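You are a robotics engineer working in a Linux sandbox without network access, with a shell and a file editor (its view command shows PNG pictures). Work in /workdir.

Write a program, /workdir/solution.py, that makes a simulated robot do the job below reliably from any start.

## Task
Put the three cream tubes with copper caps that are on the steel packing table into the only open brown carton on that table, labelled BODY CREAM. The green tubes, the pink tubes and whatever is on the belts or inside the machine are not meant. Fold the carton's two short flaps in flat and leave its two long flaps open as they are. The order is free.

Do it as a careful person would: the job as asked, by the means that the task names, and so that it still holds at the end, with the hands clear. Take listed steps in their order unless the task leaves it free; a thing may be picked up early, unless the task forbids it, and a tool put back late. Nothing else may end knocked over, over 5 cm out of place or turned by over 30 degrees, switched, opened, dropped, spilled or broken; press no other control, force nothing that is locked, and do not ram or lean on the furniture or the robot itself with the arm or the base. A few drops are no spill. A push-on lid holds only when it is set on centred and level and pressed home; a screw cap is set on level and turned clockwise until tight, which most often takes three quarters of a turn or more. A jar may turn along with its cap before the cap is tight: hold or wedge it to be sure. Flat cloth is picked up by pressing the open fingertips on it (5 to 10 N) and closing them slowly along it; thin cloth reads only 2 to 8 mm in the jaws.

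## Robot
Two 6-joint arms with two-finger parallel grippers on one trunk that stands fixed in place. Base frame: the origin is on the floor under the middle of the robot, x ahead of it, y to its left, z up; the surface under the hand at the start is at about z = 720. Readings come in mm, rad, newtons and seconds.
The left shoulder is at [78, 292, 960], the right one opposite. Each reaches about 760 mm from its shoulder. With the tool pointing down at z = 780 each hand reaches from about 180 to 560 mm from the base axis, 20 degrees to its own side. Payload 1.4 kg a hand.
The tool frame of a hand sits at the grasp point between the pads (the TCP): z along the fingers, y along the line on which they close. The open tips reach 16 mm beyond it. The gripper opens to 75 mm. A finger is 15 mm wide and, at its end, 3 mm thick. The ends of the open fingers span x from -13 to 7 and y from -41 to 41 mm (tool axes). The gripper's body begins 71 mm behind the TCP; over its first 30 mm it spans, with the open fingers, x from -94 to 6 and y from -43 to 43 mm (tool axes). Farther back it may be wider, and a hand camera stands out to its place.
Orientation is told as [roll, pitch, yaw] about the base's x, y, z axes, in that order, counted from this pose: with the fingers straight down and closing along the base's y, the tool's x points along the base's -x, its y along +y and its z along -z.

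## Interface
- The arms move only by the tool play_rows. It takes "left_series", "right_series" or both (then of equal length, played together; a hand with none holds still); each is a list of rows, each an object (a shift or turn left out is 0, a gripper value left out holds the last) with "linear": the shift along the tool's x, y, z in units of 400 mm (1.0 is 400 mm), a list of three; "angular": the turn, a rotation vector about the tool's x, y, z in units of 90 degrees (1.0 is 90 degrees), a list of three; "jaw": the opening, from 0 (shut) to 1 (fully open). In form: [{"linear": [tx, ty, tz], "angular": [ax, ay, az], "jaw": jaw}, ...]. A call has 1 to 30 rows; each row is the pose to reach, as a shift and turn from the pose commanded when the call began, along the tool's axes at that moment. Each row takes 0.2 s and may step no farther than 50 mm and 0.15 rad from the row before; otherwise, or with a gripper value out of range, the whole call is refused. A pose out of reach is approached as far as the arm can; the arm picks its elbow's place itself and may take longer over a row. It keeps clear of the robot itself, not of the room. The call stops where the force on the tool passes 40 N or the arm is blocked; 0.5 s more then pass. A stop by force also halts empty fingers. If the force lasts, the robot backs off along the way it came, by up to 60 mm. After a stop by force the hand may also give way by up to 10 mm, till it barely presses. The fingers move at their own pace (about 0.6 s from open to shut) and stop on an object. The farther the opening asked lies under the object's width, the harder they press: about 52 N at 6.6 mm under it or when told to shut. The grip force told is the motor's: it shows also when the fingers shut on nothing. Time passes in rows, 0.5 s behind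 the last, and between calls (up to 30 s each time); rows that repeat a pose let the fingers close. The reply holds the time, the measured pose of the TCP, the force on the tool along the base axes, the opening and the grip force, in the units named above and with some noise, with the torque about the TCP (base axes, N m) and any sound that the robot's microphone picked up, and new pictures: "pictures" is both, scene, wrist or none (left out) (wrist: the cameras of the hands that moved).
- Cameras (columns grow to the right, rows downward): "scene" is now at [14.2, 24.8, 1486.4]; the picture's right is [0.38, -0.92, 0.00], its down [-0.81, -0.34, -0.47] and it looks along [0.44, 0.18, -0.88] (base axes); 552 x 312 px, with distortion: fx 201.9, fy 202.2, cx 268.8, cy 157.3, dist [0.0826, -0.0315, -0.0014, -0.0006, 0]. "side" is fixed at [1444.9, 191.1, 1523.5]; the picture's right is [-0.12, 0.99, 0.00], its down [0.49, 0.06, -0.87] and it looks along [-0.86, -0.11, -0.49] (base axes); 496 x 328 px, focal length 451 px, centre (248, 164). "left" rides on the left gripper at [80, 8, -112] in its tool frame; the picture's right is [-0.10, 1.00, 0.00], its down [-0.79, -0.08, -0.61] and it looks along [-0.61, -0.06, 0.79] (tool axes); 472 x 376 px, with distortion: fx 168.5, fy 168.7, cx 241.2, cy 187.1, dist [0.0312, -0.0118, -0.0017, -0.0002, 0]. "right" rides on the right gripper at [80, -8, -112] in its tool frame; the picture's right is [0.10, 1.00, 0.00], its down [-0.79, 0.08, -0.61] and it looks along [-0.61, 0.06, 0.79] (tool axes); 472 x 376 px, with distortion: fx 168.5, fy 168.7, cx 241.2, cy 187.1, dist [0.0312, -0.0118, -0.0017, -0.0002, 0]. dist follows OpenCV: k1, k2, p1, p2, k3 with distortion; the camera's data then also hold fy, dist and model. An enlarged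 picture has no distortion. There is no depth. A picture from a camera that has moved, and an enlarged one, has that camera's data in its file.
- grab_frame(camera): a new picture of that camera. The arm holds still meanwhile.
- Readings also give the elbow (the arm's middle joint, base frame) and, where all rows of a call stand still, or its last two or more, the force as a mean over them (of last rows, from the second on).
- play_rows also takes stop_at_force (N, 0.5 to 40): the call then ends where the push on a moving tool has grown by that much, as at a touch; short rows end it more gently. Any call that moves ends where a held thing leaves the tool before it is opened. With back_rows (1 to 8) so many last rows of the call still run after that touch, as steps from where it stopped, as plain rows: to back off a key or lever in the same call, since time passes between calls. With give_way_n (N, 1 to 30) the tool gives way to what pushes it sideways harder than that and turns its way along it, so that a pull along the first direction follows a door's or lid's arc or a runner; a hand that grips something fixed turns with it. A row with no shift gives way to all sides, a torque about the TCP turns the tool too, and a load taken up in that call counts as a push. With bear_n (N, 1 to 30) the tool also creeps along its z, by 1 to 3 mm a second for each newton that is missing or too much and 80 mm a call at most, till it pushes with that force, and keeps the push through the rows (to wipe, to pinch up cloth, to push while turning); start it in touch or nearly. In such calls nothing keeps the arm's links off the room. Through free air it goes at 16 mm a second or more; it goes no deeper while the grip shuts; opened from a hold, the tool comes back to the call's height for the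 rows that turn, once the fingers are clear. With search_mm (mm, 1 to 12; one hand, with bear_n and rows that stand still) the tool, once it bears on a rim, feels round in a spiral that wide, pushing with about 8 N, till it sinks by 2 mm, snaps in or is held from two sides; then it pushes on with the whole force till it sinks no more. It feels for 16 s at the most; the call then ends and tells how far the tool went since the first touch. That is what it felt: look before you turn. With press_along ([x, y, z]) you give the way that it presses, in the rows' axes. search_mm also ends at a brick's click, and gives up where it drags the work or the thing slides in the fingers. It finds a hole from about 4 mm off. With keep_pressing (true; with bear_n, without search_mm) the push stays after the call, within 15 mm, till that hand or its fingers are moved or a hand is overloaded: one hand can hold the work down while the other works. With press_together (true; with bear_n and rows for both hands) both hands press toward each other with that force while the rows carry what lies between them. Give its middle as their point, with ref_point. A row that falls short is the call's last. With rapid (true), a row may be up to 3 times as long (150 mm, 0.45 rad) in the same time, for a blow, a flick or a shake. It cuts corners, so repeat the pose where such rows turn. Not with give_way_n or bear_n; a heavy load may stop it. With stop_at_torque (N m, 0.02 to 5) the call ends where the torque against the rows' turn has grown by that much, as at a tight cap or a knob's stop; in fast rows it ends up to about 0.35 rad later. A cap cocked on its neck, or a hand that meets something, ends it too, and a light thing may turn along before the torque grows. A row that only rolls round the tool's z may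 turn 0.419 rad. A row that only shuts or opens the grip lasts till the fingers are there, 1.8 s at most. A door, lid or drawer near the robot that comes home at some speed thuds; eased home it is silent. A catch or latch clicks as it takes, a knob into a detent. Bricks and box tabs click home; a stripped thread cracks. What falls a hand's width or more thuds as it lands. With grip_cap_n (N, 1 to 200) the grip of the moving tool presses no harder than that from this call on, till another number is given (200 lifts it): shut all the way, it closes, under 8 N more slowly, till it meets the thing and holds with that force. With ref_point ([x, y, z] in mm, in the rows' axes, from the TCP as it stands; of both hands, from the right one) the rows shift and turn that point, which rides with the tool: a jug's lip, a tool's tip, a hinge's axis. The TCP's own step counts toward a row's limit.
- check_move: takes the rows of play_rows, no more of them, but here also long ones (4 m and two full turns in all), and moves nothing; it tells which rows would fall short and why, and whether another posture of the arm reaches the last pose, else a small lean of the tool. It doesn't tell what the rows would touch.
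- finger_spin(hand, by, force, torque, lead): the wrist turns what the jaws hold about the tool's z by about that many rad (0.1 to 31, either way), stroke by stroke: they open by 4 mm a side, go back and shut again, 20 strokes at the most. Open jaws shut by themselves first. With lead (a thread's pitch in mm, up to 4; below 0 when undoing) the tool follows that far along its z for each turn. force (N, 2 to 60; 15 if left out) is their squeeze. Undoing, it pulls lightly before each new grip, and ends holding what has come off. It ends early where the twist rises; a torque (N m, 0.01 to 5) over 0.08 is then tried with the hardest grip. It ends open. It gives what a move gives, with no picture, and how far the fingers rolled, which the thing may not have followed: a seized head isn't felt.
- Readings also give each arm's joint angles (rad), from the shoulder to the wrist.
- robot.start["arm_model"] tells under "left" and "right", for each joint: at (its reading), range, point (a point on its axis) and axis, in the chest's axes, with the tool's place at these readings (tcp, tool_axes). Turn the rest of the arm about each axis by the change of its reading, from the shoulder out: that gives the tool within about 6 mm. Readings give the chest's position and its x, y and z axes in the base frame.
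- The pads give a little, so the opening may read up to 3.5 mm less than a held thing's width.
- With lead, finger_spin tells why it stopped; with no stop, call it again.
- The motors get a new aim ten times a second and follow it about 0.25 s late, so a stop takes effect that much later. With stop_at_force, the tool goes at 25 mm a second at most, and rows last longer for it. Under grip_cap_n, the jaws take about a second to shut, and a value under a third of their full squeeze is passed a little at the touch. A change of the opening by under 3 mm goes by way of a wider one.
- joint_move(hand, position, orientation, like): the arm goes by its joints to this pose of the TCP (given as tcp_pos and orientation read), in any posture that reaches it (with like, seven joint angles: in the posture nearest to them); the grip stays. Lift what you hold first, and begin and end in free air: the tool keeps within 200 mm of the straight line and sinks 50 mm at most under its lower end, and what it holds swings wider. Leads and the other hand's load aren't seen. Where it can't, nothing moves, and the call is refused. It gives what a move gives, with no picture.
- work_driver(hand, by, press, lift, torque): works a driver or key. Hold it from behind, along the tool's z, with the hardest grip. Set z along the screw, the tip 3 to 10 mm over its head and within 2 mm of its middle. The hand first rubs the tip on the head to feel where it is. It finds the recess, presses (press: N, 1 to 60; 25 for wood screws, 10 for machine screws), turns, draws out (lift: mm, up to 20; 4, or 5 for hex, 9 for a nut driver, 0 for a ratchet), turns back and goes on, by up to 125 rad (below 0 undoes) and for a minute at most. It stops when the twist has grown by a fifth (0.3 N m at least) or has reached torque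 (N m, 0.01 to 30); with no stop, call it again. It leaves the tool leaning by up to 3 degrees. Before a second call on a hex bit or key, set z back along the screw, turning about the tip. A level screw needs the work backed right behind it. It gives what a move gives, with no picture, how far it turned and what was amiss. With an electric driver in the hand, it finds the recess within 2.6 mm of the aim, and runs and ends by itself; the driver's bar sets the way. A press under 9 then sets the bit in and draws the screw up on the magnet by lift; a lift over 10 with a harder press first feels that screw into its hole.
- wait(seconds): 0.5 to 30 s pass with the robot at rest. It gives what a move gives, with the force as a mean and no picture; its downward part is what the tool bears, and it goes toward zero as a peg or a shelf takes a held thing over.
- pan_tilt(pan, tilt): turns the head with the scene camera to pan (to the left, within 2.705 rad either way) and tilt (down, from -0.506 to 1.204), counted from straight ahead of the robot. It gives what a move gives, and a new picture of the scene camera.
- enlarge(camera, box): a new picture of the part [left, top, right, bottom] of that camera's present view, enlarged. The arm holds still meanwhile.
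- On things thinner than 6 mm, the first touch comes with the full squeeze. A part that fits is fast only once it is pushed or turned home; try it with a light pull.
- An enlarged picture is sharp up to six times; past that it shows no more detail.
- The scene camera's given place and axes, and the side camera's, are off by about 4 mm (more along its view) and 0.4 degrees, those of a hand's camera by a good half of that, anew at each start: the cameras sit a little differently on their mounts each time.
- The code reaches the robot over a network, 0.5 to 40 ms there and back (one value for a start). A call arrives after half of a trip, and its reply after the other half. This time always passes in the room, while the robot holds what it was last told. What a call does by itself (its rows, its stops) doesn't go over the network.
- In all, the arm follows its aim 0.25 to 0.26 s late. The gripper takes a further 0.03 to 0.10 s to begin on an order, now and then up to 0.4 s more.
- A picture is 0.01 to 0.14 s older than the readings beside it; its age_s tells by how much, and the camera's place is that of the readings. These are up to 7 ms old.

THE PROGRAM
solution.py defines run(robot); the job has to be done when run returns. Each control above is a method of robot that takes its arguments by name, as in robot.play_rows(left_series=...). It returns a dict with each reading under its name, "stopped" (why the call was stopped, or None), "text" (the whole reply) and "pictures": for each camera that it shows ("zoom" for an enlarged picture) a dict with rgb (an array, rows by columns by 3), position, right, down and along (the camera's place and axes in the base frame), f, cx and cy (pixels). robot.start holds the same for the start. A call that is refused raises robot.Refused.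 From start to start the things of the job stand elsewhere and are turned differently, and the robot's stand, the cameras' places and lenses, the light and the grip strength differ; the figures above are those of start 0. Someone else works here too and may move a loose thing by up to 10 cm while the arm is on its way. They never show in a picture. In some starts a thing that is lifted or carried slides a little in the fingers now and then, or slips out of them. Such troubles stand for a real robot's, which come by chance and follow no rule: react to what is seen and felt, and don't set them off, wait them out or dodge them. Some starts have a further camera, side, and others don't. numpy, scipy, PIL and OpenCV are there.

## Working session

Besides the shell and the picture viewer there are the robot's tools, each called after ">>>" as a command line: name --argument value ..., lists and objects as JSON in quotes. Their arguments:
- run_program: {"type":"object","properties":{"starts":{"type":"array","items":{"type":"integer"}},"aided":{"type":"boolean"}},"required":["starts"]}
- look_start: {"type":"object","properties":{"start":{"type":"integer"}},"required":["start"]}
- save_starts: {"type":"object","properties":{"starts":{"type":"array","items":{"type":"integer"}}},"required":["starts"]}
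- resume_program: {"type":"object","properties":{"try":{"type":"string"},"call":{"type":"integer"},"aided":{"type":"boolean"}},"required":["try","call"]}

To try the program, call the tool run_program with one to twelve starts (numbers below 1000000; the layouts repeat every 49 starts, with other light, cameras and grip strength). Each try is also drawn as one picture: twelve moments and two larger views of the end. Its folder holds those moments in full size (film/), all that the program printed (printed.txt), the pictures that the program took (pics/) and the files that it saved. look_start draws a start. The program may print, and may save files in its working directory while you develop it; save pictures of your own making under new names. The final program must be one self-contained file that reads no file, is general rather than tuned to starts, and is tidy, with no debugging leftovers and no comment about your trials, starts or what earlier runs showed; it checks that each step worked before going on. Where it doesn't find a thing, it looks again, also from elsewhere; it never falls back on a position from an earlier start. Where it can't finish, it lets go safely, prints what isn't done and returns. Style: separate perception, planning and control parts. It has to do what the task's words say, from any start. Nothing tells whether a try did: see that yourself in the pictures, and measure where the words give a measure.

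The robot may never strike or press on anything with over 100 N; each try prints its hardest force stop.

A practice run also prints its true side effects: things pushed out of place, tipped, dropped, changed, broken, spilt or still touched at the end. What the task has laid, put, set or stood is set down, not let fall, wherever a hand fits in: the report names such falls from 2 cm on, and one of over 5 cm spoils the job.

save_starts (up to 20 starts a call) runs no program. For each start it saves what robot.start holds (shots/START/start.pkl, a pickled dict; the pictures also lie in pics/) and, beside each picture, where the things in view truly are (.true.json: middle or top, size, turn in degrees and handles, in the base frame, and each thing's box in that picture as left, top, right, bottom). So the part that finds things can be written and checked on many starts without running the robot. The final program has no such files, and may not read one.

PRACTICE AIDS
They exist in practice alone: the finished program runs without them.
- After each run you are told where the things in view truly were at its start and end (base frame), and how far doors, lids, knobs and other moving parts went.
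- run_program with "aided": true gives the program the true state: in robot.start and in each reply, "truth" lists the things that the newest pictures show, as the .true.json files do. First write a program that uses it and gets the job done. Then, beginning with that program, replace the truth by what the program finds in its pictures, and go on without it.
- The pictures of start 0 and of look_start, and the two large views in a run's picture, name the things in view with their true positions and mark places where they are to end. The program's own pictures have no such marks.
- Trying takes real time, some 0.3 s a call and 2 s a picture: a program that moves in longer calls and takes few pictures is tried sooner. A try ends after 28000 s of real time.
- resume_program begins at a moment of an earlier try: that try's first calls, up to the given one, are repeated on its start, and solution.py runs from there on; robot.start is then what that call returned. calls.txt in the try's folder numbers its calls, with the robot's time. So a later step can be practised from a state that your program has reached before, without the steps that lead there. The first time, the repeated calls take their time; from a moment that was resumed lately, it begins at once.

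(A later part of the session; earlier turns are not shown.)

View /workdir/v/a.png

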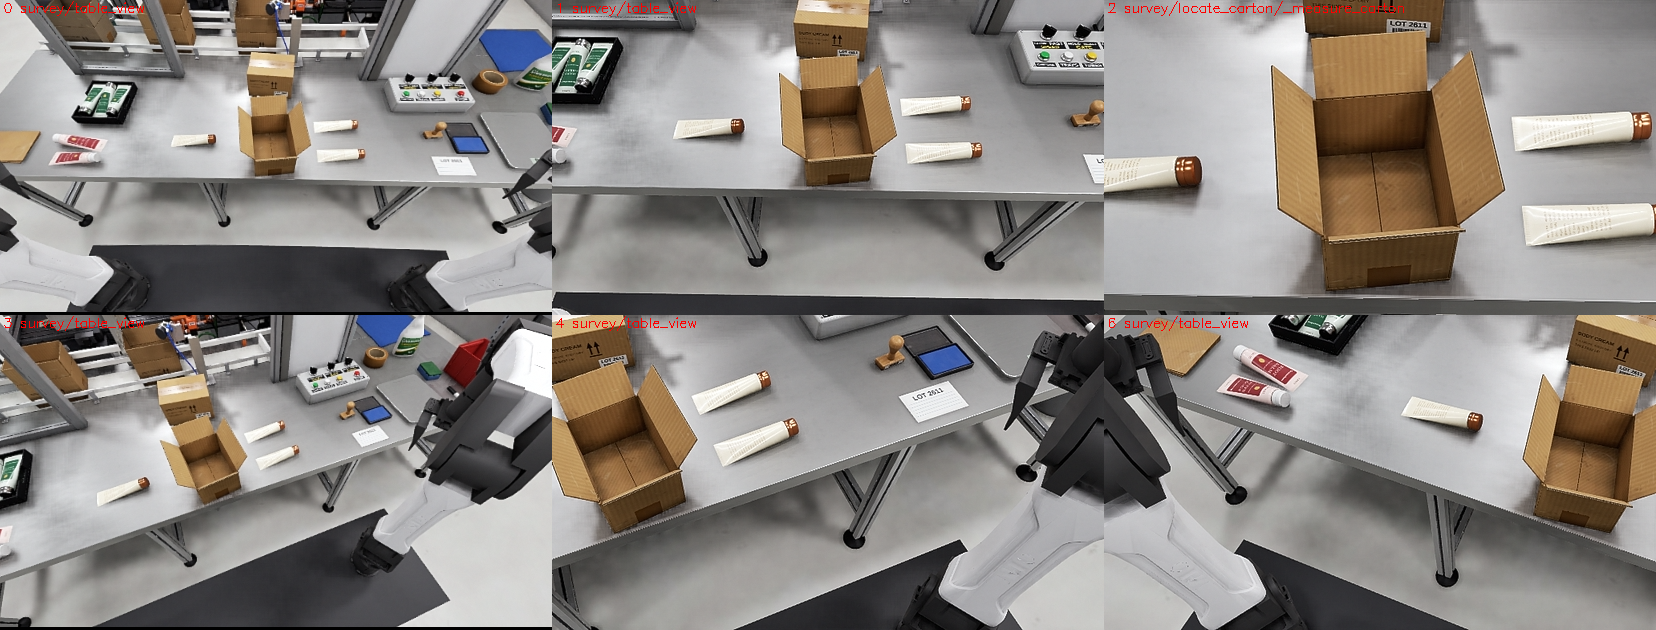

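```bash
cd /workdir && ls && wc -l src/* && cat src/00_head.py src/10_geometry.py
```

```text
__pycache__
build.py
cal1.py
cal2.py
core.py
dev_aided.py
dev_log.py
dev_x1.py
lib0.py
logs.py
mont.py
p1.py
p2.py
pics
pt.py
runs
shots
solution.py
src
start0
t1.py
t2.py
t3.py
t4.py
t5.py
util.py
v
   10 src/00_head.py
  226 src/10_geometry.py
  423 src/20_perception.py
  390 src/30_planning.py
  120 src/40_control.py
  286 src/50_job.py
 1455 total
"""Packs the three cream tubes into the open carton and folds its two short flaps in flat."""

from collections import Counter
from dataclasses import dataclass
from itertools import permutations

import cv2
import numpy as np
from scipy.spatial.transform import Rotation

# ======================================================================================
# Geometry: poses, shapes and a small optimiser (mm and rad, base frame)
# ======================================================================================

UP = np.array([0.0, 0.0, 1.0])
TOOL_DOWN = np.diag([-1.0, 1.0, -1.0])
LEVER = 100.0  # a turn counts as the way that it moves a point this far from its axis
TABLE_Z = 720.0


def unit(v):
    return v / np.maximum(np.linalg.norm(v, axis=-1, keepdims=True), 1e-9)


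def dot(a, b):
    return np.sum(a * b, axis=-1)


def wrap(angle):
    return (angle + np.pi) % (2 * np.pi) - np.pi


def excess(value):
    return np.maximum(value, 0.0)


def vector(x, y, z):
    return np.stack(np.broadcast_arrays(x, y, z), axis=-1).astype(float)


def rotation(turn):
    turn = np.array(turn, float)
    return Rotation.from_rotvec(turn.reshape(-1, 3)).as_matrix().reshape(turn.shape + (3,))


def turn_of(matrix):
    return Rotation.from_matrix(matrix.reshape(-1, 3, 3)).as_rotvec().reshape(matrix.shape[:-1])


def about(axis, angle):
    return rotation(np.multiply.outer(angle, np.eye(3)["xyz".index(axis)]))


def flat(*parts):
    """Joins residuals that share their first axis."""
    return np.concatenate([np.reshape(part, (len(part), -1)) for part in parts], axis=1)


class Pose:
    """One rigid pose or an array of them."""

    def __init__(self, p, R):
        p, R = np.asarray(p, float), np.asarray(R, float)
        shape = np.broadcast_shapes(p.shape[:-1], R.shape[:-2])
        self.p, self.R = np.broadcast_to(p, shape + (3,)), np.broadcast_to(R, shape + (3, 3))

    def __getitem__(self, index):
        return Pose(self.p[index], self.R[index])

    def __len__(self):
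        return len(self.p)

    def __matmul__(self, other):
        return Pose(self.p + dot(self.R, other.p[..., None, :]), self.R @ other.R)

    def inverse(self):
        back = np.swapaxes(self.R, -1, -2)
        return Pose(-dot(back, self.p[..., None, :]), back)

    def outward(self, points):
        return points @ np.swapaxes(self.R, -1, -2) + self.p[..., None, :]

    def inward(self, points):
        return (points - self.p[..., None, :]) @ self.R

    def shifted(self, shift):
        return Pose(self.p + shift, self.R)

    def moved(self, step):
        """Shifted by step[:3] and turned about its own origin by step[3:] / LEVER."""
        return Pose(self.p + step[..., :3], rotation(step[..., 3:] / LEVER) @ self.R)

    def step_to(self, other):
        turn = turn_of(other.R @ np.swapaxes(self.R, -1, -2))
        return np.concatenate([other.p - self.p, LEVER * turn], axis=-1)

    def toward(self, other, share):
        return self.moved(np.asarray(share)[..., None] * self.step_to(other))

    def heading(self):
        return np.arctan2(self.R[..., 1, 0], self.R[..., 0, 0])

    @staticmethod
    def stack(poses, axis=0):
        shape = np.broadcast_shapes(*(pose.p.shape[:-1] for pose in poses))
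        return Pose(np.stack([np.broadcast_to(pose.p, shape + (3,)) for pose in poses], axis),
                    np.stack([np.broadcast_to(pose.R, shape + (3, 3)) for pose in poses], axis))


def minimise(residuals, x, iterations=40):
    """Damped least squares; residuals maps a batch of parameter rows to rows of residuals."""
    x = np.array(x, float)
    eye, probe, damping = np.eye(len(x)), 0.02, 0.1
    for _ in range(iterations):
        r = residuals(np.vstack([x, x + probe * eye]))
        cost, slope = r[0] @ r[0], (r[1:] - r[0]) / probe
        normal, gradient = slope @ slope.T, slope @ r[0]
        dampings = damping * np.array([0.02, 0.2, 1.0, 6.0, 50.0, 600.0])
        trials = np.array([x - np.linalg.solve(normal + d * eye, gradient) for d in dampings])
        costs = np.sum(residuals(trials) ** 2, axis=1)
        best = np.argmin(costs)
        if costs[best] >= cost:
            break
        x, damping, gain, cost = trials[best], max(dampings[best], 1e-4), cost - costs[best], costs[best]
        if gain < 3e-4 * cost:
            break
    return x, cost


class Tube:
    """The tube's shape. Its x axis runs from the crimp to the cap, y along the crimp."""

    HALF_LENGTH, SHOULDER, CAP_RADIUS, RADIUS, HALF_CRIMP = 84.0, 61.0, 17.0, 18.5, 28.0
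    REST_HEIGHT, REST_PITCH = 10.8, np.radians(7.2)

    @classmethod
    def section(cls, x):
        """Half width and half thickness at x."""
        knots = [-cls.HALF_LENGTH, cls.SHOULDER - 1, cls.SHOULDER + 1]
        return (np.interp(x, knots, [cls.HALF_CRIMP, cls.RADIUS, cls.CAP_RADIUS]),
                np.interp(x, knots, [1.0, cls.RADIUS, cls.CAP_RADIUS]))

    @classmethod
    def surface(cls, rings=7, around=8):
        x = np.linspace(-cls.HALF_LENGTH, cls.HALF_LENGTH, rings)[:, None]
        angle = np.arange(around) * 2 * np.pi / around
        wide, thick = cls.section(x)
        return vector(x, wide * np.cos(angle), thick * np.sin(angle)).reshape(-1, 3)

    @classmethod
    def lying(cls, x, y, heading, support=TABLE_Z):
        return Pose(vector(x, y, support + cls.REST_HEIGHT), about("z", heading) @ about("y", -cls.REST_PITCH))

    @classmethod
    def distance(cls, pose, points):
        local = pose.inward(points)
        wide, thick = cls.section(local[..., 0])
        across = np.hypot(excess(np.abs(local[..., 1]) - wide + thick), local[..., 2]) - thick
        return np.maximum(across, np.abs(local[..., 0]) - cls.HALF_LENGTH)


class Carton:
    """The open carton. Sides 0 and 1 bear the short flaps, 2 and 3 the long ones.

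    A flap's angle is 0 when it stands upright and 90 degrees when it lies folded in flat."""

    OUTWARD = np.array([[1.0, 0, 0], [-1, 0, 0], [0, 1, 0], [0, -1, 0]])
    HINGE_OUT = np.array([93.6, 93.6, 69.6, 69.6])
    HINGE_UP = np.array([111.4, 111.4, 114.6, 114.6])
    HALF_FLAP = np.array([64.3, 64.3, 93.0, 93.0])
    FLAP, BOARD, FLOOR, HEIGHT = 67.8, 2.6, 6.0, 113.0
    HALF_INSIDE = np.array([92.0, 68.0])
    FLOOR_Z, RIM_Z = TABLE_Z + FLOOR, TABLE_Z + HEIGHT
    OPEN = np.radians(-35.0)

    def __init__(self, x, y, heading, flaps=(OPEN,) * 4):
        self.x, self.y, self.heading, self.flaps = x, y, heading, np.array(flaps, float)
        self.pose = Pose(vector(x, y, TABLE_Z), about("z", heading))

    def with_flap(self, side, angle):
        return Carton(self.x, self.y, self.heading, np.where(np.arange(4) == side, angle, self.flaps))

    def flap_frame(self, side, angle):
        """At the hinge's middle: x out of the outer face, y along the hinge, z toward the free edge."""
        out = self.OUTWARD[side]
        upright = np.column_stack([out, np.cross(UP, out), UP])
        hinge = self.HINGE_OUT[side] * out + self.HINGE_UP[side] * UP
        return self.pose @ Pose(hinge, upright @ about("y", -np.asarray(angle)))

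    def side_distance(self, side, points, angle=None):
        """Distance to a wall and its flap, the room under the flap counted as solid."""
        angle = self.flaps[side] if angle is None else angle
        local, out, half = self.pose.inward(points), self.OUTWARD[side], self.BOARD / 2
        r, z = local @ out - self.HINGE_OUT[side], local[..., 2] - self.HINGE_UP[side]
        tip_r, tip_z = -self.FLAP * np.sin(angle), self.FLAP * np.cos(angle)
        beside = np.maximum(min(tip_r, 0) - r, r - max(tip_r, 0)) - half
        above = np.maximum(z - max(tip_z, 0), np.sign(angle) * (r * np.cos(angle) + z * np.sin(angle))) - half
        beyond = np.abs(local @ np.cross(UP, out)) - self.HALF_FLAP[side]
        return np.maximum(np.maximum(beside, above), beyond)

    def holds(self, points, margin=0.0):
        return np.all(np.abs(self.pose.inward(points)[..., :2]) < self.HALF_INSIDE + margin, axis=-1)


class Hand:
    """The outline of gripper and camera, in the tool frame."""

    FULL_OPENING = 75.0
    TIP = np.array([2.0, 0.0, 16.0])
    FINGER_EDGE = np.array([(8, 16), (-4, 16), (-17, 2), (-30, -12), (-50, -33), (-70, -46), (-94, -52), (-94, -70),
                            (-44, -62), (8, -70), (8, -55), (8, -33), (8, -12), (8, 2)], float)

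    @classmethod
    def fingers(cls, opening):
        x, z = cls.FINGER_EDGE.T
        outer = opening / 2 + np.interp(z, [-55, -12, 16], [26, 7, 3])
        return np.vstack([vector(x, outer, z), vector(x, -outer, z)])

    @classmethod
    def parts(cls, opening):
        """Convex parts that together cover the hand in its own camera's picture."""
        x, z = cls.FINGER_EDGE.T
        outer, inner = cls.fingers(opening)[:len(x)], vector(x, opening / 2, z)
        pieces = [np.vstack([outer[chosen], inner[chosen]]) for chosen in (z > -13, z < -11)]
        body = [(x, y, z) for x in (-94, 8) for y in (-45, 45) for z in (-58, -90)] + [(-15, 0, -145)]
        return pieces + [piece * [1, -1, 1] for piece in pieces] + [np.array(body, float)]

    @classmethod
    def outline(cls, opening):
        ring = np.arange(8) * np.pi / 4
        body = [(x, y, z) for x in (-94, -44, 6) for y in (-43, 43) for z in (-71, -87)]
        body += [(-94, y, -107) for y in (-15, 15)]
        camera = [(x, y, z) for x, z in ((72, -121), (88, -137), (104, -121), (90, -105)) for y in (-20, 20)]
        camera += [(x, 0, -116) for x in range(0, 72, 14)]
        motor = [vector(-44 + 29 * np.cos(ring), 29 * np.sin(ring), z) for z in (-115, -145)]
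        return np.vstack([cls.fingers(opening), body, camera] + motor)
```

```bash
cd /workdir && cat src/20_perception.py
```

```text
# ======================================================================================
# Perception: finding the carton and the tubes, and fitting their outlines to pictures
# ======================================================================================

CREAM, COPPER, BROWN = range(3)


def ramp(value, low, high):
    return np.clip((value - low) / (high - low), 0.0, 1.0)


def sample(image, pixels):
    """Reads an image between its pixels; 0 outside of it."""
    grid = np.clip(pixels, -9, 9999).astype(np.float32).reshape(-1, pixels.shape[-2], 2)
    return cv2.remap(image, grid, None, cv2.INTER_LINEAR).reshape(pixels.shape[:-1] + image.shape[2:])


class View:
    """A picture with its camera. A hand's camera is given with the tool's reading and the bias of it."""

    def __init__(self, picture, tool=None, bias=np.zeros(6)):
        left, _, right = np.linalg.svd(np.column_stack([picture["right"], picture["down"], picture["along"]]))
        camera = Pose(picture["position"], left @ right)
        self.carrier, self.bias = camera if tool is None else tool, bias
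        self.mount = self.carrier.inverse() @ camera
        self.focal = np.array([picture["f"], picture.get("fy", picture["f"])])
        self.centre, self.distortion = np.array([picture["cx"], picture["cy"]]), picture.get("dist", np.zeros(5))
        self._read_colours(np.asarray(picture["rgb"], np.float32))
        self.clear = np.ones(self.stuff.shape[:2], np.float32)

    def _read_colours(self, rgb):
        """Balances the white on the steel, then rates each pixel as cream, copper and cardboard."""
        rgb = cv2.GaussianBlur(rgb, (0, 0), 0.7)
        shares = rgb / (rgb.sum(-1, keepdims=True) + 1e-3)
        grey = (rgb.min(-1) > 50) & (rgb.max(-1) < 240) & (np.abs(shares[..., 0] - shares[..., 2]) < 0.06)
        if grey.mean() > 0.08:
            rgb = rgb / (3 * np.median(shares[grey], axis=0))
        total = rgb.sum(-1) + 30
        warm, red = (rgb[..., 0] - rgb[..., 2]) / total, (rgb[..., 0] - rgb[..., 1]) / total
        self.brightness, self.warmth = total / 3, (rgb[..., 0] - rgb[..., 2] + 6) / (total - 20)
        self.stuff = np.dstack([ramp(warm, 0.012, 0.032) * ramp(warm, 0.2, 0.14) * ramp(total, 160, 280),
                                ramp(red, 0.16, 0.22), ramp(warm, 0.1, 0.17)]).astype(np.float32)
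        self.contrast = np.dstack([np.log(total + 30), 0.3 * np.arcsinh(warm / 0.04) * ramp(total, 60, 200),
                                   2.5 * red]).astype(np.float32)

    def camera(self, shift=0.0):
        return self.carrier.moved(self.bias + shift) @ self.mount

    def project(self, points, shift=0.0):
        local = self.camera(shift).inward(points)
        ahead = local[..., :2] / np.maximum(local[..., 2:], 1.0)
        (k1, k2, p1, p2, k3), (x, y) = self.distortion, np.moveaxis(np.clip(ahead, -2, 2), -1, 0)
        r2 = np.minimum(x * x + y * y, 3.3)
        skew = np.stack([2 * p1 * x * y + p2 * (r2 + 2 * x * x), 2 * p2 * x * y + p1 * (r2 + 2 * y * y)], axis=-1)
        return self.centre + self.focal * (ahead * (1 + r2 * (k1 + r2 * (k2 + r2 * k3)))[..., None] + skew)

    def _silhouette(self, points, margin):
        mask = np.zeros(self.clear.shape, np.uint8)
        hull = cv2.convexHull(np.clip(self.project(points), -3000, 3000).round().astype(np.int32))
        cv2.fillConvexPoly(mask, hull, 1)
        return cv2.polylines(mask, [hull], True, 1, 2 * margin) > 0

    def hide_hand(self, opening):
        """Marks the dark pixels about where the camera's own hand must be as blocking the view."""
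        tool = self.carrier.moved(self.bias)
        zone = np.any([self._silhouette(tool.outward(part), 6) for part in Hand.parts(opening)], axis=0)
        dark = self.brightness < np.where(self.stuff[..., BROWN] < 0.5, 110, 45)
        self.clear[cv2.dilate((zone & dark).astype(np.uint8), np.ones((3, 3))) > 0] = 0

    def hide_held(self, hold):
        self.clear[self._silhouette((self.carrier.moved(self.bias) @ hold).outward(Tube.surface()), 4)] = 0

    def box_around(self, points, margin=1.15):
        pixels = self.project(points)
        middle, half = (pixels.max(0) + pixels.min(0)) / 2, margin * np.ptp(pixels, axis=0) / 2
        box = np.clip([middle - half, middle + half], 0, np.array(self.clear.shape[::-1]) - 1)
        return [int(round(value)) for value in box.ravel()]


@dataclass
class Outline:
    """Points on the visible edges of a model. locate gives their pixels for rows of parameters."""

    locate: object
    inward: np.ndarray
    stuff: np.ndarray

    def evidence(self, view, pixels, reach):
        """How well each place across each edge looks like that edge, and whether it is in view."""
        across = np.arange(-reach - 3, reach + 4)[:, None] * self.inward[:, None]
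        along = np.arange(-2, 3)[:, None, None, None] * (self.inward[:, None, ::-1] * [1, -1])
        places = pixels[:, None] + across + along
        contrast, clear = sample(view.contrast, places).mean(0), sample(view.clear, places).min(0)
        stuff = sample(view.stuff, places).mean(0)[np.arange(len(pixels)), :, self.stuff]
        step = np.linalg.norm(contrast[:, 2:] - contrast[:, :-2], axis=-1)
        ridge = step[:, 2:-2] / np.maximum(np.maximum(step[:, :-4], step[:, 4:]), step[:, 2:-2] + 1e-6)
        edge = ramp(step[:, 2:-2], 0.03, 0.16) * ridge ** 2 * (0.75 + 0.25 * ramp(step[:, 2:-2], 0.1, 0.6))
        own_ground = np.where(self.stuff == BROWN, 0.25, 0.65)[:, None]
        seen = np.minimum(clear[:, 1:-5], clear[:, 5:-1]) > 0.99
        return edge * (0.2 + 0.8 * stuff[:, 6:]) * (1 - own_ground * stuff[:, :-6]), seen


@dataclass
class Fit:
    """Fitted parameters, their standard errors, and the share of the visible outline that the picture bears out."""

    x: np.ndarray
    error: np.ndarray
    support: float
    count: int


def fit_outline(view, trace, spread, reach):
    """Finds the parameters, expected within spread of 0, whose outline lies on the picture's edges.

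    Many random starts slide down ever sharper blurs of the edge evidence; the best one is polished."""
    spread = np.asarray(spread, float)
    eye, x, random = np.eye(len(spread)), np.zeros(len(spread)), np.random.default_rng(0)
    for reach, starts in ((reach, 160), (max(reach // 3, 5), 40), (4, 1), (3, 1)):
        outline = trace(x * spread)
        if len(outline.stuff) < 8:
            return Fit(x * spread, spread, 0.0, 0)
        pixels = outline.locate((x + 0.01 * np.vstack([0 * x, eye])) * spread)
        slope = dot(pixels[1:] - pixels[0], outline.inward).T / 0.01
        evidence, seen = outline.evidence(view, pixels[0], reach)
        offsets, index = np.arange(-reach, reach + 1), np.arange(len(slope))
        scatter = random.normal(size=(starts, len(x))) * np.linspace(0, 1.4, starts)[:, None]
        wide = np.sqrt(np.mean((scatter @ slope.T) ** 2, axis=1, keepdims=True))
        tries = x + scatter * np.minimum(1, 0.6 * reach / (wide + 1e-6))

        def lookup(table):
            at = np.clip((tries - x) @ slope.T + reach, 0, 2 * reach - 1e-6)
            low = at.astype(int)
            return table[index, low] + (at - low) * (table[index, low + 1] - table[index, low])

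        for blur in np.repeat(np.geomspace(max(reach / 6, 1.2), 1.0, 5), 3):
            kernel = np.exp(-0.5 * ((offsets[:, None] - offsets) / blur) ** 2)
            mass = (evidence * seen) @ kernel + 1e-9
            target = lookup((evidence * seen * offsets) @ kernel / mass) + slope @ x
            weight = lookup(mass ** 2 / (mass ** 2 + 0.5)) / (1.5 + blur) ** 2
            normal = np.swapaxes(slope * weight[..., None], 1, 2) @ slope + eye
            tries = np.linalg.solve(normal, ((weight * target) @ slope)[..., None])[..., 0]
        match = lookup(np.where(seen, np.minimum(mass / 1.3, 1), 0.3))
        best = np.argmax(match.sum(1) - 0.5 * np.sum(tries ** 2, axis=1))
        visible = lookup(seen.astype(float))[best] > 0.5
        x = tries[best]
    error = np.sqrt(np.diag(np.linalg.inv(normal[best]))) * spread
    return Fit(x * spread, error, match[best, visible].sum() / max(visible.sum(), 1), visible.sum())


# ---- the carton

class CartonModel:
    """The carton as eight plates: four flaps, and four walls that hang from the same hinges."""

    HALF_WIDTH = np.r_[Carton.HALF_FLAP, Carton.HINGE_OUT[::-1]]
    LENGTH = np.r_[[Carton.FLAP] * 4, Carton.HINGE_UP]

    @staticmethod
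    def plates(x, y, heading, flaps):
        """The frames of the plates, along a new last axis."""
        carton = Carton(x, y, heading)
        return Pose.stack([carton.flap_frame(side, flaps[..., side]) for side in range(4)]
                          + [carton.flap_frame(side, np.pi) for side in range(4)], axis=np.ndim(x))

    @classmethod
    def of(cls, carton):
        return cls.plates(carton.x, carton.y, carton.heading, carton.flaps)

    @classmethod
    def border(cls):
        """Points round the plates: their plate, their place in its frame, and the way into it."""
        rows = []
        for plate, (half, length) in enumerate(zip(cls.HALF_WIDTH, cls.LENGTH)):
            ends = ((length, -1, 11), (0, 1, 9)) if plate < 4 else ((length, -1, 5),)
            rows += [(plate, 0, y, z, 0, 0, way) for z, way, n in ends for y in np.linspace(6 - half, half - 6, n)]
            rows += [(plate, 0, way * half, z, 0, -way, 0) for way in (-1, 1)
                     for z in np.linspace(8, length - 6, 6 if plate < 4 else 3)]
        rows = np.array(rows)
        return rows[:, 0].astype(int), rows[:, 1:4], rows[:, 4:]

    @classmethod
    def hidden(cls, plates, eye, points):
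        """Whether a plate stands between the eye and each point."""
        start, end = plates.inward(eye[None]), plates.inward(points)
        share = start[..., 0] / (start[..., 0] - end[..., 0] + 1e-9)
        hit = start + share[..., None] * (end - start)
        return np.any((share > 0) & ((1 - share) * np.linalg.norm(points - eye, axis=-1) > 9)
                      & (np.abs(hit[..., 1]) < cls.HALF_WIDTH[:, None] + 2)
                      & (np.abs(2 * hit[..., 2] - cls.LENGTH[:, None]) < cls.LENGTH[:, None] + 4), axis=0)

    @classmethod
    def outline(cls, view, carton, x, only=range(8)):
        """x changes the hand's bias (6), the carton's place and heading (3) and its flaps (4)."""
        def plates(x):
            return cls.plates(carton.x + x[..., 6], carton.y + x[..., 7], carton.heading + x[..., 8],
                              carton.flaps + x[..., 9:])

        plate, local, inward = cls.border()
        frames, camera = plates(x), view.camera(x[:6])
        local[:, 0] = Carton.BOARD / 2 * np.sign(frames.inward(camera.p[None])[plate, 0, 0])
        points = frames[plate].outward(np.stack([local, local + inward, local + np.cross([1, 0, 0], inward)], axis=1))
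        pixels = view.project(points, x[:6])
        normal = unit(pixels[:, 2] - pixels[:, 0])[:, ::-1] * [1, -1]
        normal *= np.sign(dot(normal, pixels[:, 1] - pixels[:, 0]))[:, None]
        keep = (~cls.hidden(frames, camera.p, points[:, 0]) & np.isin(plate, only)
                & (camera.inward(points[:, 0])[:, 2] > 25)
                & np.all(np.abs(pixels[:, 0] - view.centre) < np.array(view.clear.shape[::-1]) * 0.7, axis=1))

        def locate(x):
            return view.project(plates(x)[:, plate[keep]].outward(local[keep, None])[..., 0, :], x[:, :6])

        return Outline(locate, normal[keep], np.full(keep.sum(), BROWN))


def flap_evidence(view, carton, side, x):
    """How well each visible point round one flap lies on an edge."""
    outline = CartonModel.outline(view, carton, x, only=[side])
    if len(outline.stuff) == 0:
        return np.zeros(0)
    evidence, seen = outline.evidence(view, outline.locate(x[None])[0], 2)
    return evidence.max(1)[seen[:, 2]]


def fit_carton(view, carton, bias_spread, pose_spread, flap_spread, reach, swept=()):
    """The carton as the picture shows it, and the fit, whose first six parameters correct the hand's bias.

    Those of the swept flaps that are not where they were expected are sought over their hinge's whole range."""
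    spread = np.r_[bias_spread, pose_spread, pose_spread, pose_spread / LEVER, np.broadcast_to(flap_spread, 4)]
    fit = fit_outline(view, lambda x: CartonModel.outline(view, carton, x), spread, reach)
    found = Carton(*(np.array([carton.x, carton.y, carton.heading]) + fit.x[6:9]), carton.flaps + fit.x[9:])
    bias, expected = np.r_[fit.x[:6], np.zeros(7)], carton
    for side in swept if fit.support > 0.35 else ():
        present = flap_evidence(view, found, side, bias)
        if len(present) > 8 and present.mean() < 0.68:
            angles = np.radians(np.arange(-111, 171, 3))
            scores = [np.sum(flap_evidence(view, found.with_flap(side, angle), side, bias) - 0.45) for angle in angles]
            if max(scores) > np.sum(present - 0.45) + 3:
                carton = carton.with_flap(side, angles[np.argmax(scores)])
    if carton is not expected:
        return fit_carton(view, carton, bias_spread, pose_spread, flap_spread, reach)
    return found, fit


def carton_candidates(view, like, count=6):
    """Places at which the open carton's flaps would lie on cardboard and be edged by something else."""
    x, y = np.meshgrid(np.arange(230, 760, 10.0), np.arange(-420, 480, 10.0))
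    brown = cv2.GaussianBlur(view.stuff[..., BROWN], (0, 0), 1.5)
    edges = sum(np.linalg.norm(cv2.Sobel(view.contrast, -1, *way), axis=-1) for way in ((1, 0), (0, 1)))
    edges = cv2.GaussianBlur(ramp(edges, 0.3, 1.0), (0, 0), 2.0)
    middles = vector(x, y, TABLE_Z).reshape(-1, 3)
    ring = vector([60, -60, 0, 0], [0, 0, 60, -60], Carton.HEIGHT)
    middles = middles[sample(brown, view.project(middles[:, None] + ring)).mean(1) > 0.6]
    plate, local, inward = CartonModel.border()
    found = []
    for heading in like.heading + np.arange(-15, 15) * np.pi / 30 if len(middles) else ():
        frames = CartonModel.plates(0.0, 0.0, heading, like.flaps)[plate[plate < 4]]

        def read(image, inset):
            points = frames.outward((local + inset * inward)[plate < 4, None])[:, 0] - TABLE_Z * UP
            return sample(image, view.project(middles[:, None] + points)).mean(1)

        score = read(brown, 8) - 0.6 * read(brown, -10) + 1.5 * read(edges, 0)
        found += [(score[i], *middles[i, :2], heading) for i in np.argsort(-score)[:count]]
    chosen = []
    for _, *pose in sorted(found, reverse=True):
        if all(np.hypot(pose[0] - other.x, pose[1] - other.y) > 25 or abs(wrap(2 * (pose[2] - other.heading))) > 0.45
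               for other in chosen):
            chosen.append(Carton(*pose, like.flaps))
    return chosen[:count]


def carton_filling(view, carton):
    """The share of the carton's floor, as far as it is in view, that tubes cover."""
    x, y = np.meshgrid(*(np.arange(4 - half, half, 4.0) for half in Carton.HALF_INSIDE))
    points = carton.pose.outward(vector(x, y, Carton.FLOOR + 15).reshape(-1, 3))
    pixels = view.project(points)
    shown = ~CartonModel.hidden(CartonModel.of(carton), view.camera().p, points) & (sample(view.clear, pixels) > 0.99)
    return np.sum(sample(view.warmth, pixels)[shown] < 0.2) / max(shown.sum(), 1)


# ---- the tubes

class TubeModel:
    """The tube as two convex parts, whose silhouettes give its outline."""

    COSINE, SINE = np.cos(np.arange(24) * np.pi / 12), np.sin(np.arange(24) * np.pi / 12)
    BODY = np.vstack([vector(-84.0, 28 * COSINE, 0.8 * SINE), vector(60.0, 18.4 * COSINE, 18.4 * SINE)])
    CAP = np.vstack([vector(63.0, 16.7 * COSINE, 16.7 * SINE), vector(84.3, 16.5 * COSINE, 16.5 * SINE)])

    @classmethod
    def outline(cls, view, pose_of, x, carton=None):
        """x begins with the change of the hand's bias; pose_of gives the tube's pose for rows of such parameters."""
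        pose = pose_of(x[None])[0]
        eye = pose.inward(view.camera(x[:6]).p[None])[0]
        cap_in_front = eye[0] > Tube.SHOULDER
        corners = [view.project(pose.outward(part), x[:6]).astype(np.float32) for part in (cls.BODY, cls.CAP)]
        points, normals, stuff = [], [], []
        for kind, part, count in ((CREAM, cls.BODY, 56), (COPPER, cls.CAP, 28)):
            ring = cv2.convexHull(corners[kind], returnPoints=False)[:, 0]
            ring = np.r_[ring, ring[0]]
            sides = np.diff(corners[kind][ring], axis=0)
            run = np.r_[0, np.cumsum(np.linalg.norm(sides, axis=1))]
            at = np.interp((np.arange(count) + 0.5) / count * run[-1], run, np.arange(len(ring)))
            low, share = at.astype(int), (at % 1)[:, None]
            pixels = corners[kind][ring[low]] + share * sides[low]
            other = cv2.convexHull(corners[1 - kind])
            inside = np.array([cv2.pointPolygonTest(other, pixel.tolist(), True) for pixel in pixels])
            keep = inside < -2.5 if (kind == CREAM) == cap_in_front else np.abs(inside) > (2.5 if kind == CREAM else -1)
            points.append((part[ring[low]] + share * (part[ring[low + 1]] - part[ring[low]]))[keep])
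            normals.append(unit(sides[low])[keep, ::-1] * [-1, 1])
            stuff += [kind] * keep.sum()
        points, normals, stuff = np.vstack(points), np.vstack(normals), np.array(stuff, int)
        if carton:
            shown = ~CartonModel.hidden(CartonModel.of(carton), view.camera(x[:6]).p, pose.outward(points))
            points, normals, stuff = points[shown], normals[shown], stuff[shown]
        return Outline(lambda x: view.project(pose_of(x).outward(points), x[:, :6]), normals, stuff)


def fit_lying_tube(view, tube, carton, bias_spread, pose_spread, reach):
    """A tube on the table as the picture shows it, and the fit."""
    def pose_of(x):
        return Tube.lying(tube.p[0] + x[:, 6], tube.p[1] + x[:, 7], tube.heading() + x[:, 8])

    spread = np.r_[bias_spread, pose_spread, pose_spread, pose_spread / LEVER]
    fit = fit_outline(view, lambda x: TubeModel.outline(view, pose_of, x, carton), spread, reach)
    return pose_of(fit.x[None])[0], fit


def fit_held_tube(view, hold):
    """The tube's pose in the tool frame, found near the given one; it swivels between the fingertips."""
    grip = Pose(Grasp.PAD, np.eye(3))

    def hold_of(x):
        return grip.moved(x[:, 6:]) @ (grip.inverse() @ hold)

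    def pose_of(x):
        return view.carrier.moved(view.bias) @ hold_of(x)

    spread = np.r_[np.zeros(6), 7, 2.5, 5, 12, 12, 8]
    fit = fit_outline(view, lambda x: TubeModel.outline(view, pose_of, x), spread, 30)
    return hold_of(fit.x[None])[0], fit


def tube_candidates(view, carton, cell=4.0):
    """Tubes on the table, found by sliding a cream and copper footprint over the picture seen from above."""
    x, y = np.meshgrid(np.arange(120, 860, cell), np.arange(-700, 700, cell), indexing="ij")
    ground = vector(x, y, TABLE_Z + 18)
    pixels = view.project(ground)
    seen = sample(view.clear, pixels) > 0.99
    if carton:
        covered = CartonModel.hidden(CartonModel.of(carton), view.camera().p, ground.reshape(-1, 3)).reshape(seen.shape)
        seen &= ~covered & ~carton.holds(ground, 6)
    stuff = sample(cv2.GaussianBlur(view.stuff, (0, 0), 1.0), pixels)
    cream, copper = ((2 * stuff[..., kind] - 1) * seen for kind in (CREAM, COPPER))
    either = (np.minimum(stuff[..., CREAM] + stuff[..., COPPER], 1) * seen).astype(np.float32)
    patch = vector(*np.meshgrid(*[np.arange(-26, 27) * cell] * 2, indexing="ij"), 0)
    headings, scores = np.arange(48) * np.pi / 24, []
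    for heading in headings:
        along, across, _ = np.moveaxis(patch @ about("z", heading), -1, 0)
        outside = np.maximum(np.abs(across) - Tube.section(along)[0], np.abs(along) - Tube.HALF_LENGTH)
        body, cap, around = (outside < -2) & (along < 58), (outside < -2) & (along > 63), (outside > 5) & (outside < 14)
        scores.append(sum(weight * cv2.filter2D(image.astype(np.float32), -1, mask / mask.sum(), borderType=0)
                          for image, mask, weight in ((cream, body, 0.75), (copper, cap, 0.25), (either, around, -0.8))))
    best, score, tubes = np.argmax(scores, axis=0), np.max(scores, axis=0), []
    while score.max() > 0.15 and len(tubes) < 8:
        at = np.unravel_index(np.argmax(score), score.shape)
        tubes.append(Tube.lying(x[at], y[at], headings[best[at]]))
        score[Tube.distance(tubes[-1], ground) < 12] = 0
    return tubes


def find_tubes(view, carton, within_reach):
    """The cream tubes with copper caps that lie on the table."""
    fits = [fit_lying_tube(view, tube, carton, np.zeros(6), 7.0, 10)
            for tube in tube_candidates(view, carton) if within_reach(tube.p)]
    return distinct([tube for tube, fit in fits if fit.support > 0.55 and fit.count > 24])


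def distinct(tubes):
    return [tube for i, tube in enumerate(tubes) if all(Tube.distance(other, tube.p[None]) > 5 for other in tubes[:i])]


def find_carton(view, like):
    """The open carton, wherever it stands; like gives its flaps and a heading within a quarter turn."""
    fits = [fit_carton(view, carton, np.zeros(6), 7.0, 0.06, 10) for carton in carton_candidates(view, like)]
    carton, fit = max(fits, key=lambda pair: pair[1].support * np.sqrt(pair[1].count), default=(None, None))
    return carton if fit and fit.support > 0.5 else None


class Head:
    """The head camera, which overlooks the table while the arms are parked."""

    TILT = 1.0
    AREAS = ((-540.0, 560.0), (-700.0, 60.0), (-60.0, 700.0))

    def __init__(self, robot):
        self.robot, self.pan, self.overview = robot, None, None

    def _zoom(self, points, margin):
        reply = self.robot.enlarge(camera="scene", box=self.overview.box_around(points, margin))
        return View(reply["pictures"]["zoom"])

    def table_view(self, area):
        """Turns toward a strip of the table and enlarges it."""
        pan = 0.6 * np.arctan2(np.mean(area), 450)
        if pan != self.pan:
            self.pan, self.overview = pan, View(self.robot.pan_tilt(pan=pan, tilt=self.TILT)["pictures"]["scene"])
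        return self._zoom(vector([260, 260, 800], [*area, np.mean(area)], [TABLE_Z, TABLE_Z, TABLE_Z + 100]), 1.0)

    def _measure_carton(self, guess):
        reach = vector([-150, 150, 0, 0], [0, 0, -130, 130], 170.0)
        view = self._zoom(guess.pose.outward(np.vstack([reach, reach * [0.7, 0.7, 0]])), 1.15)
        carton, fit = fit_carton(view, guess, np.zeros(6), 6.0, 0.07, 16, swept=range(4))
        return carton if fit.support > 0.7 else None

    def locate_carton(self, view, known):
        """Measures the carton in a close view: where it last stood, else where the table view shows it."""
        carton = known and self._measure_carton(known)
        if not carton:
            guess = find_carton(view, known or Carton(0.0, 0.0, 0.0))
            carton = guess and self._measure_carton(guess)
        return carton
```

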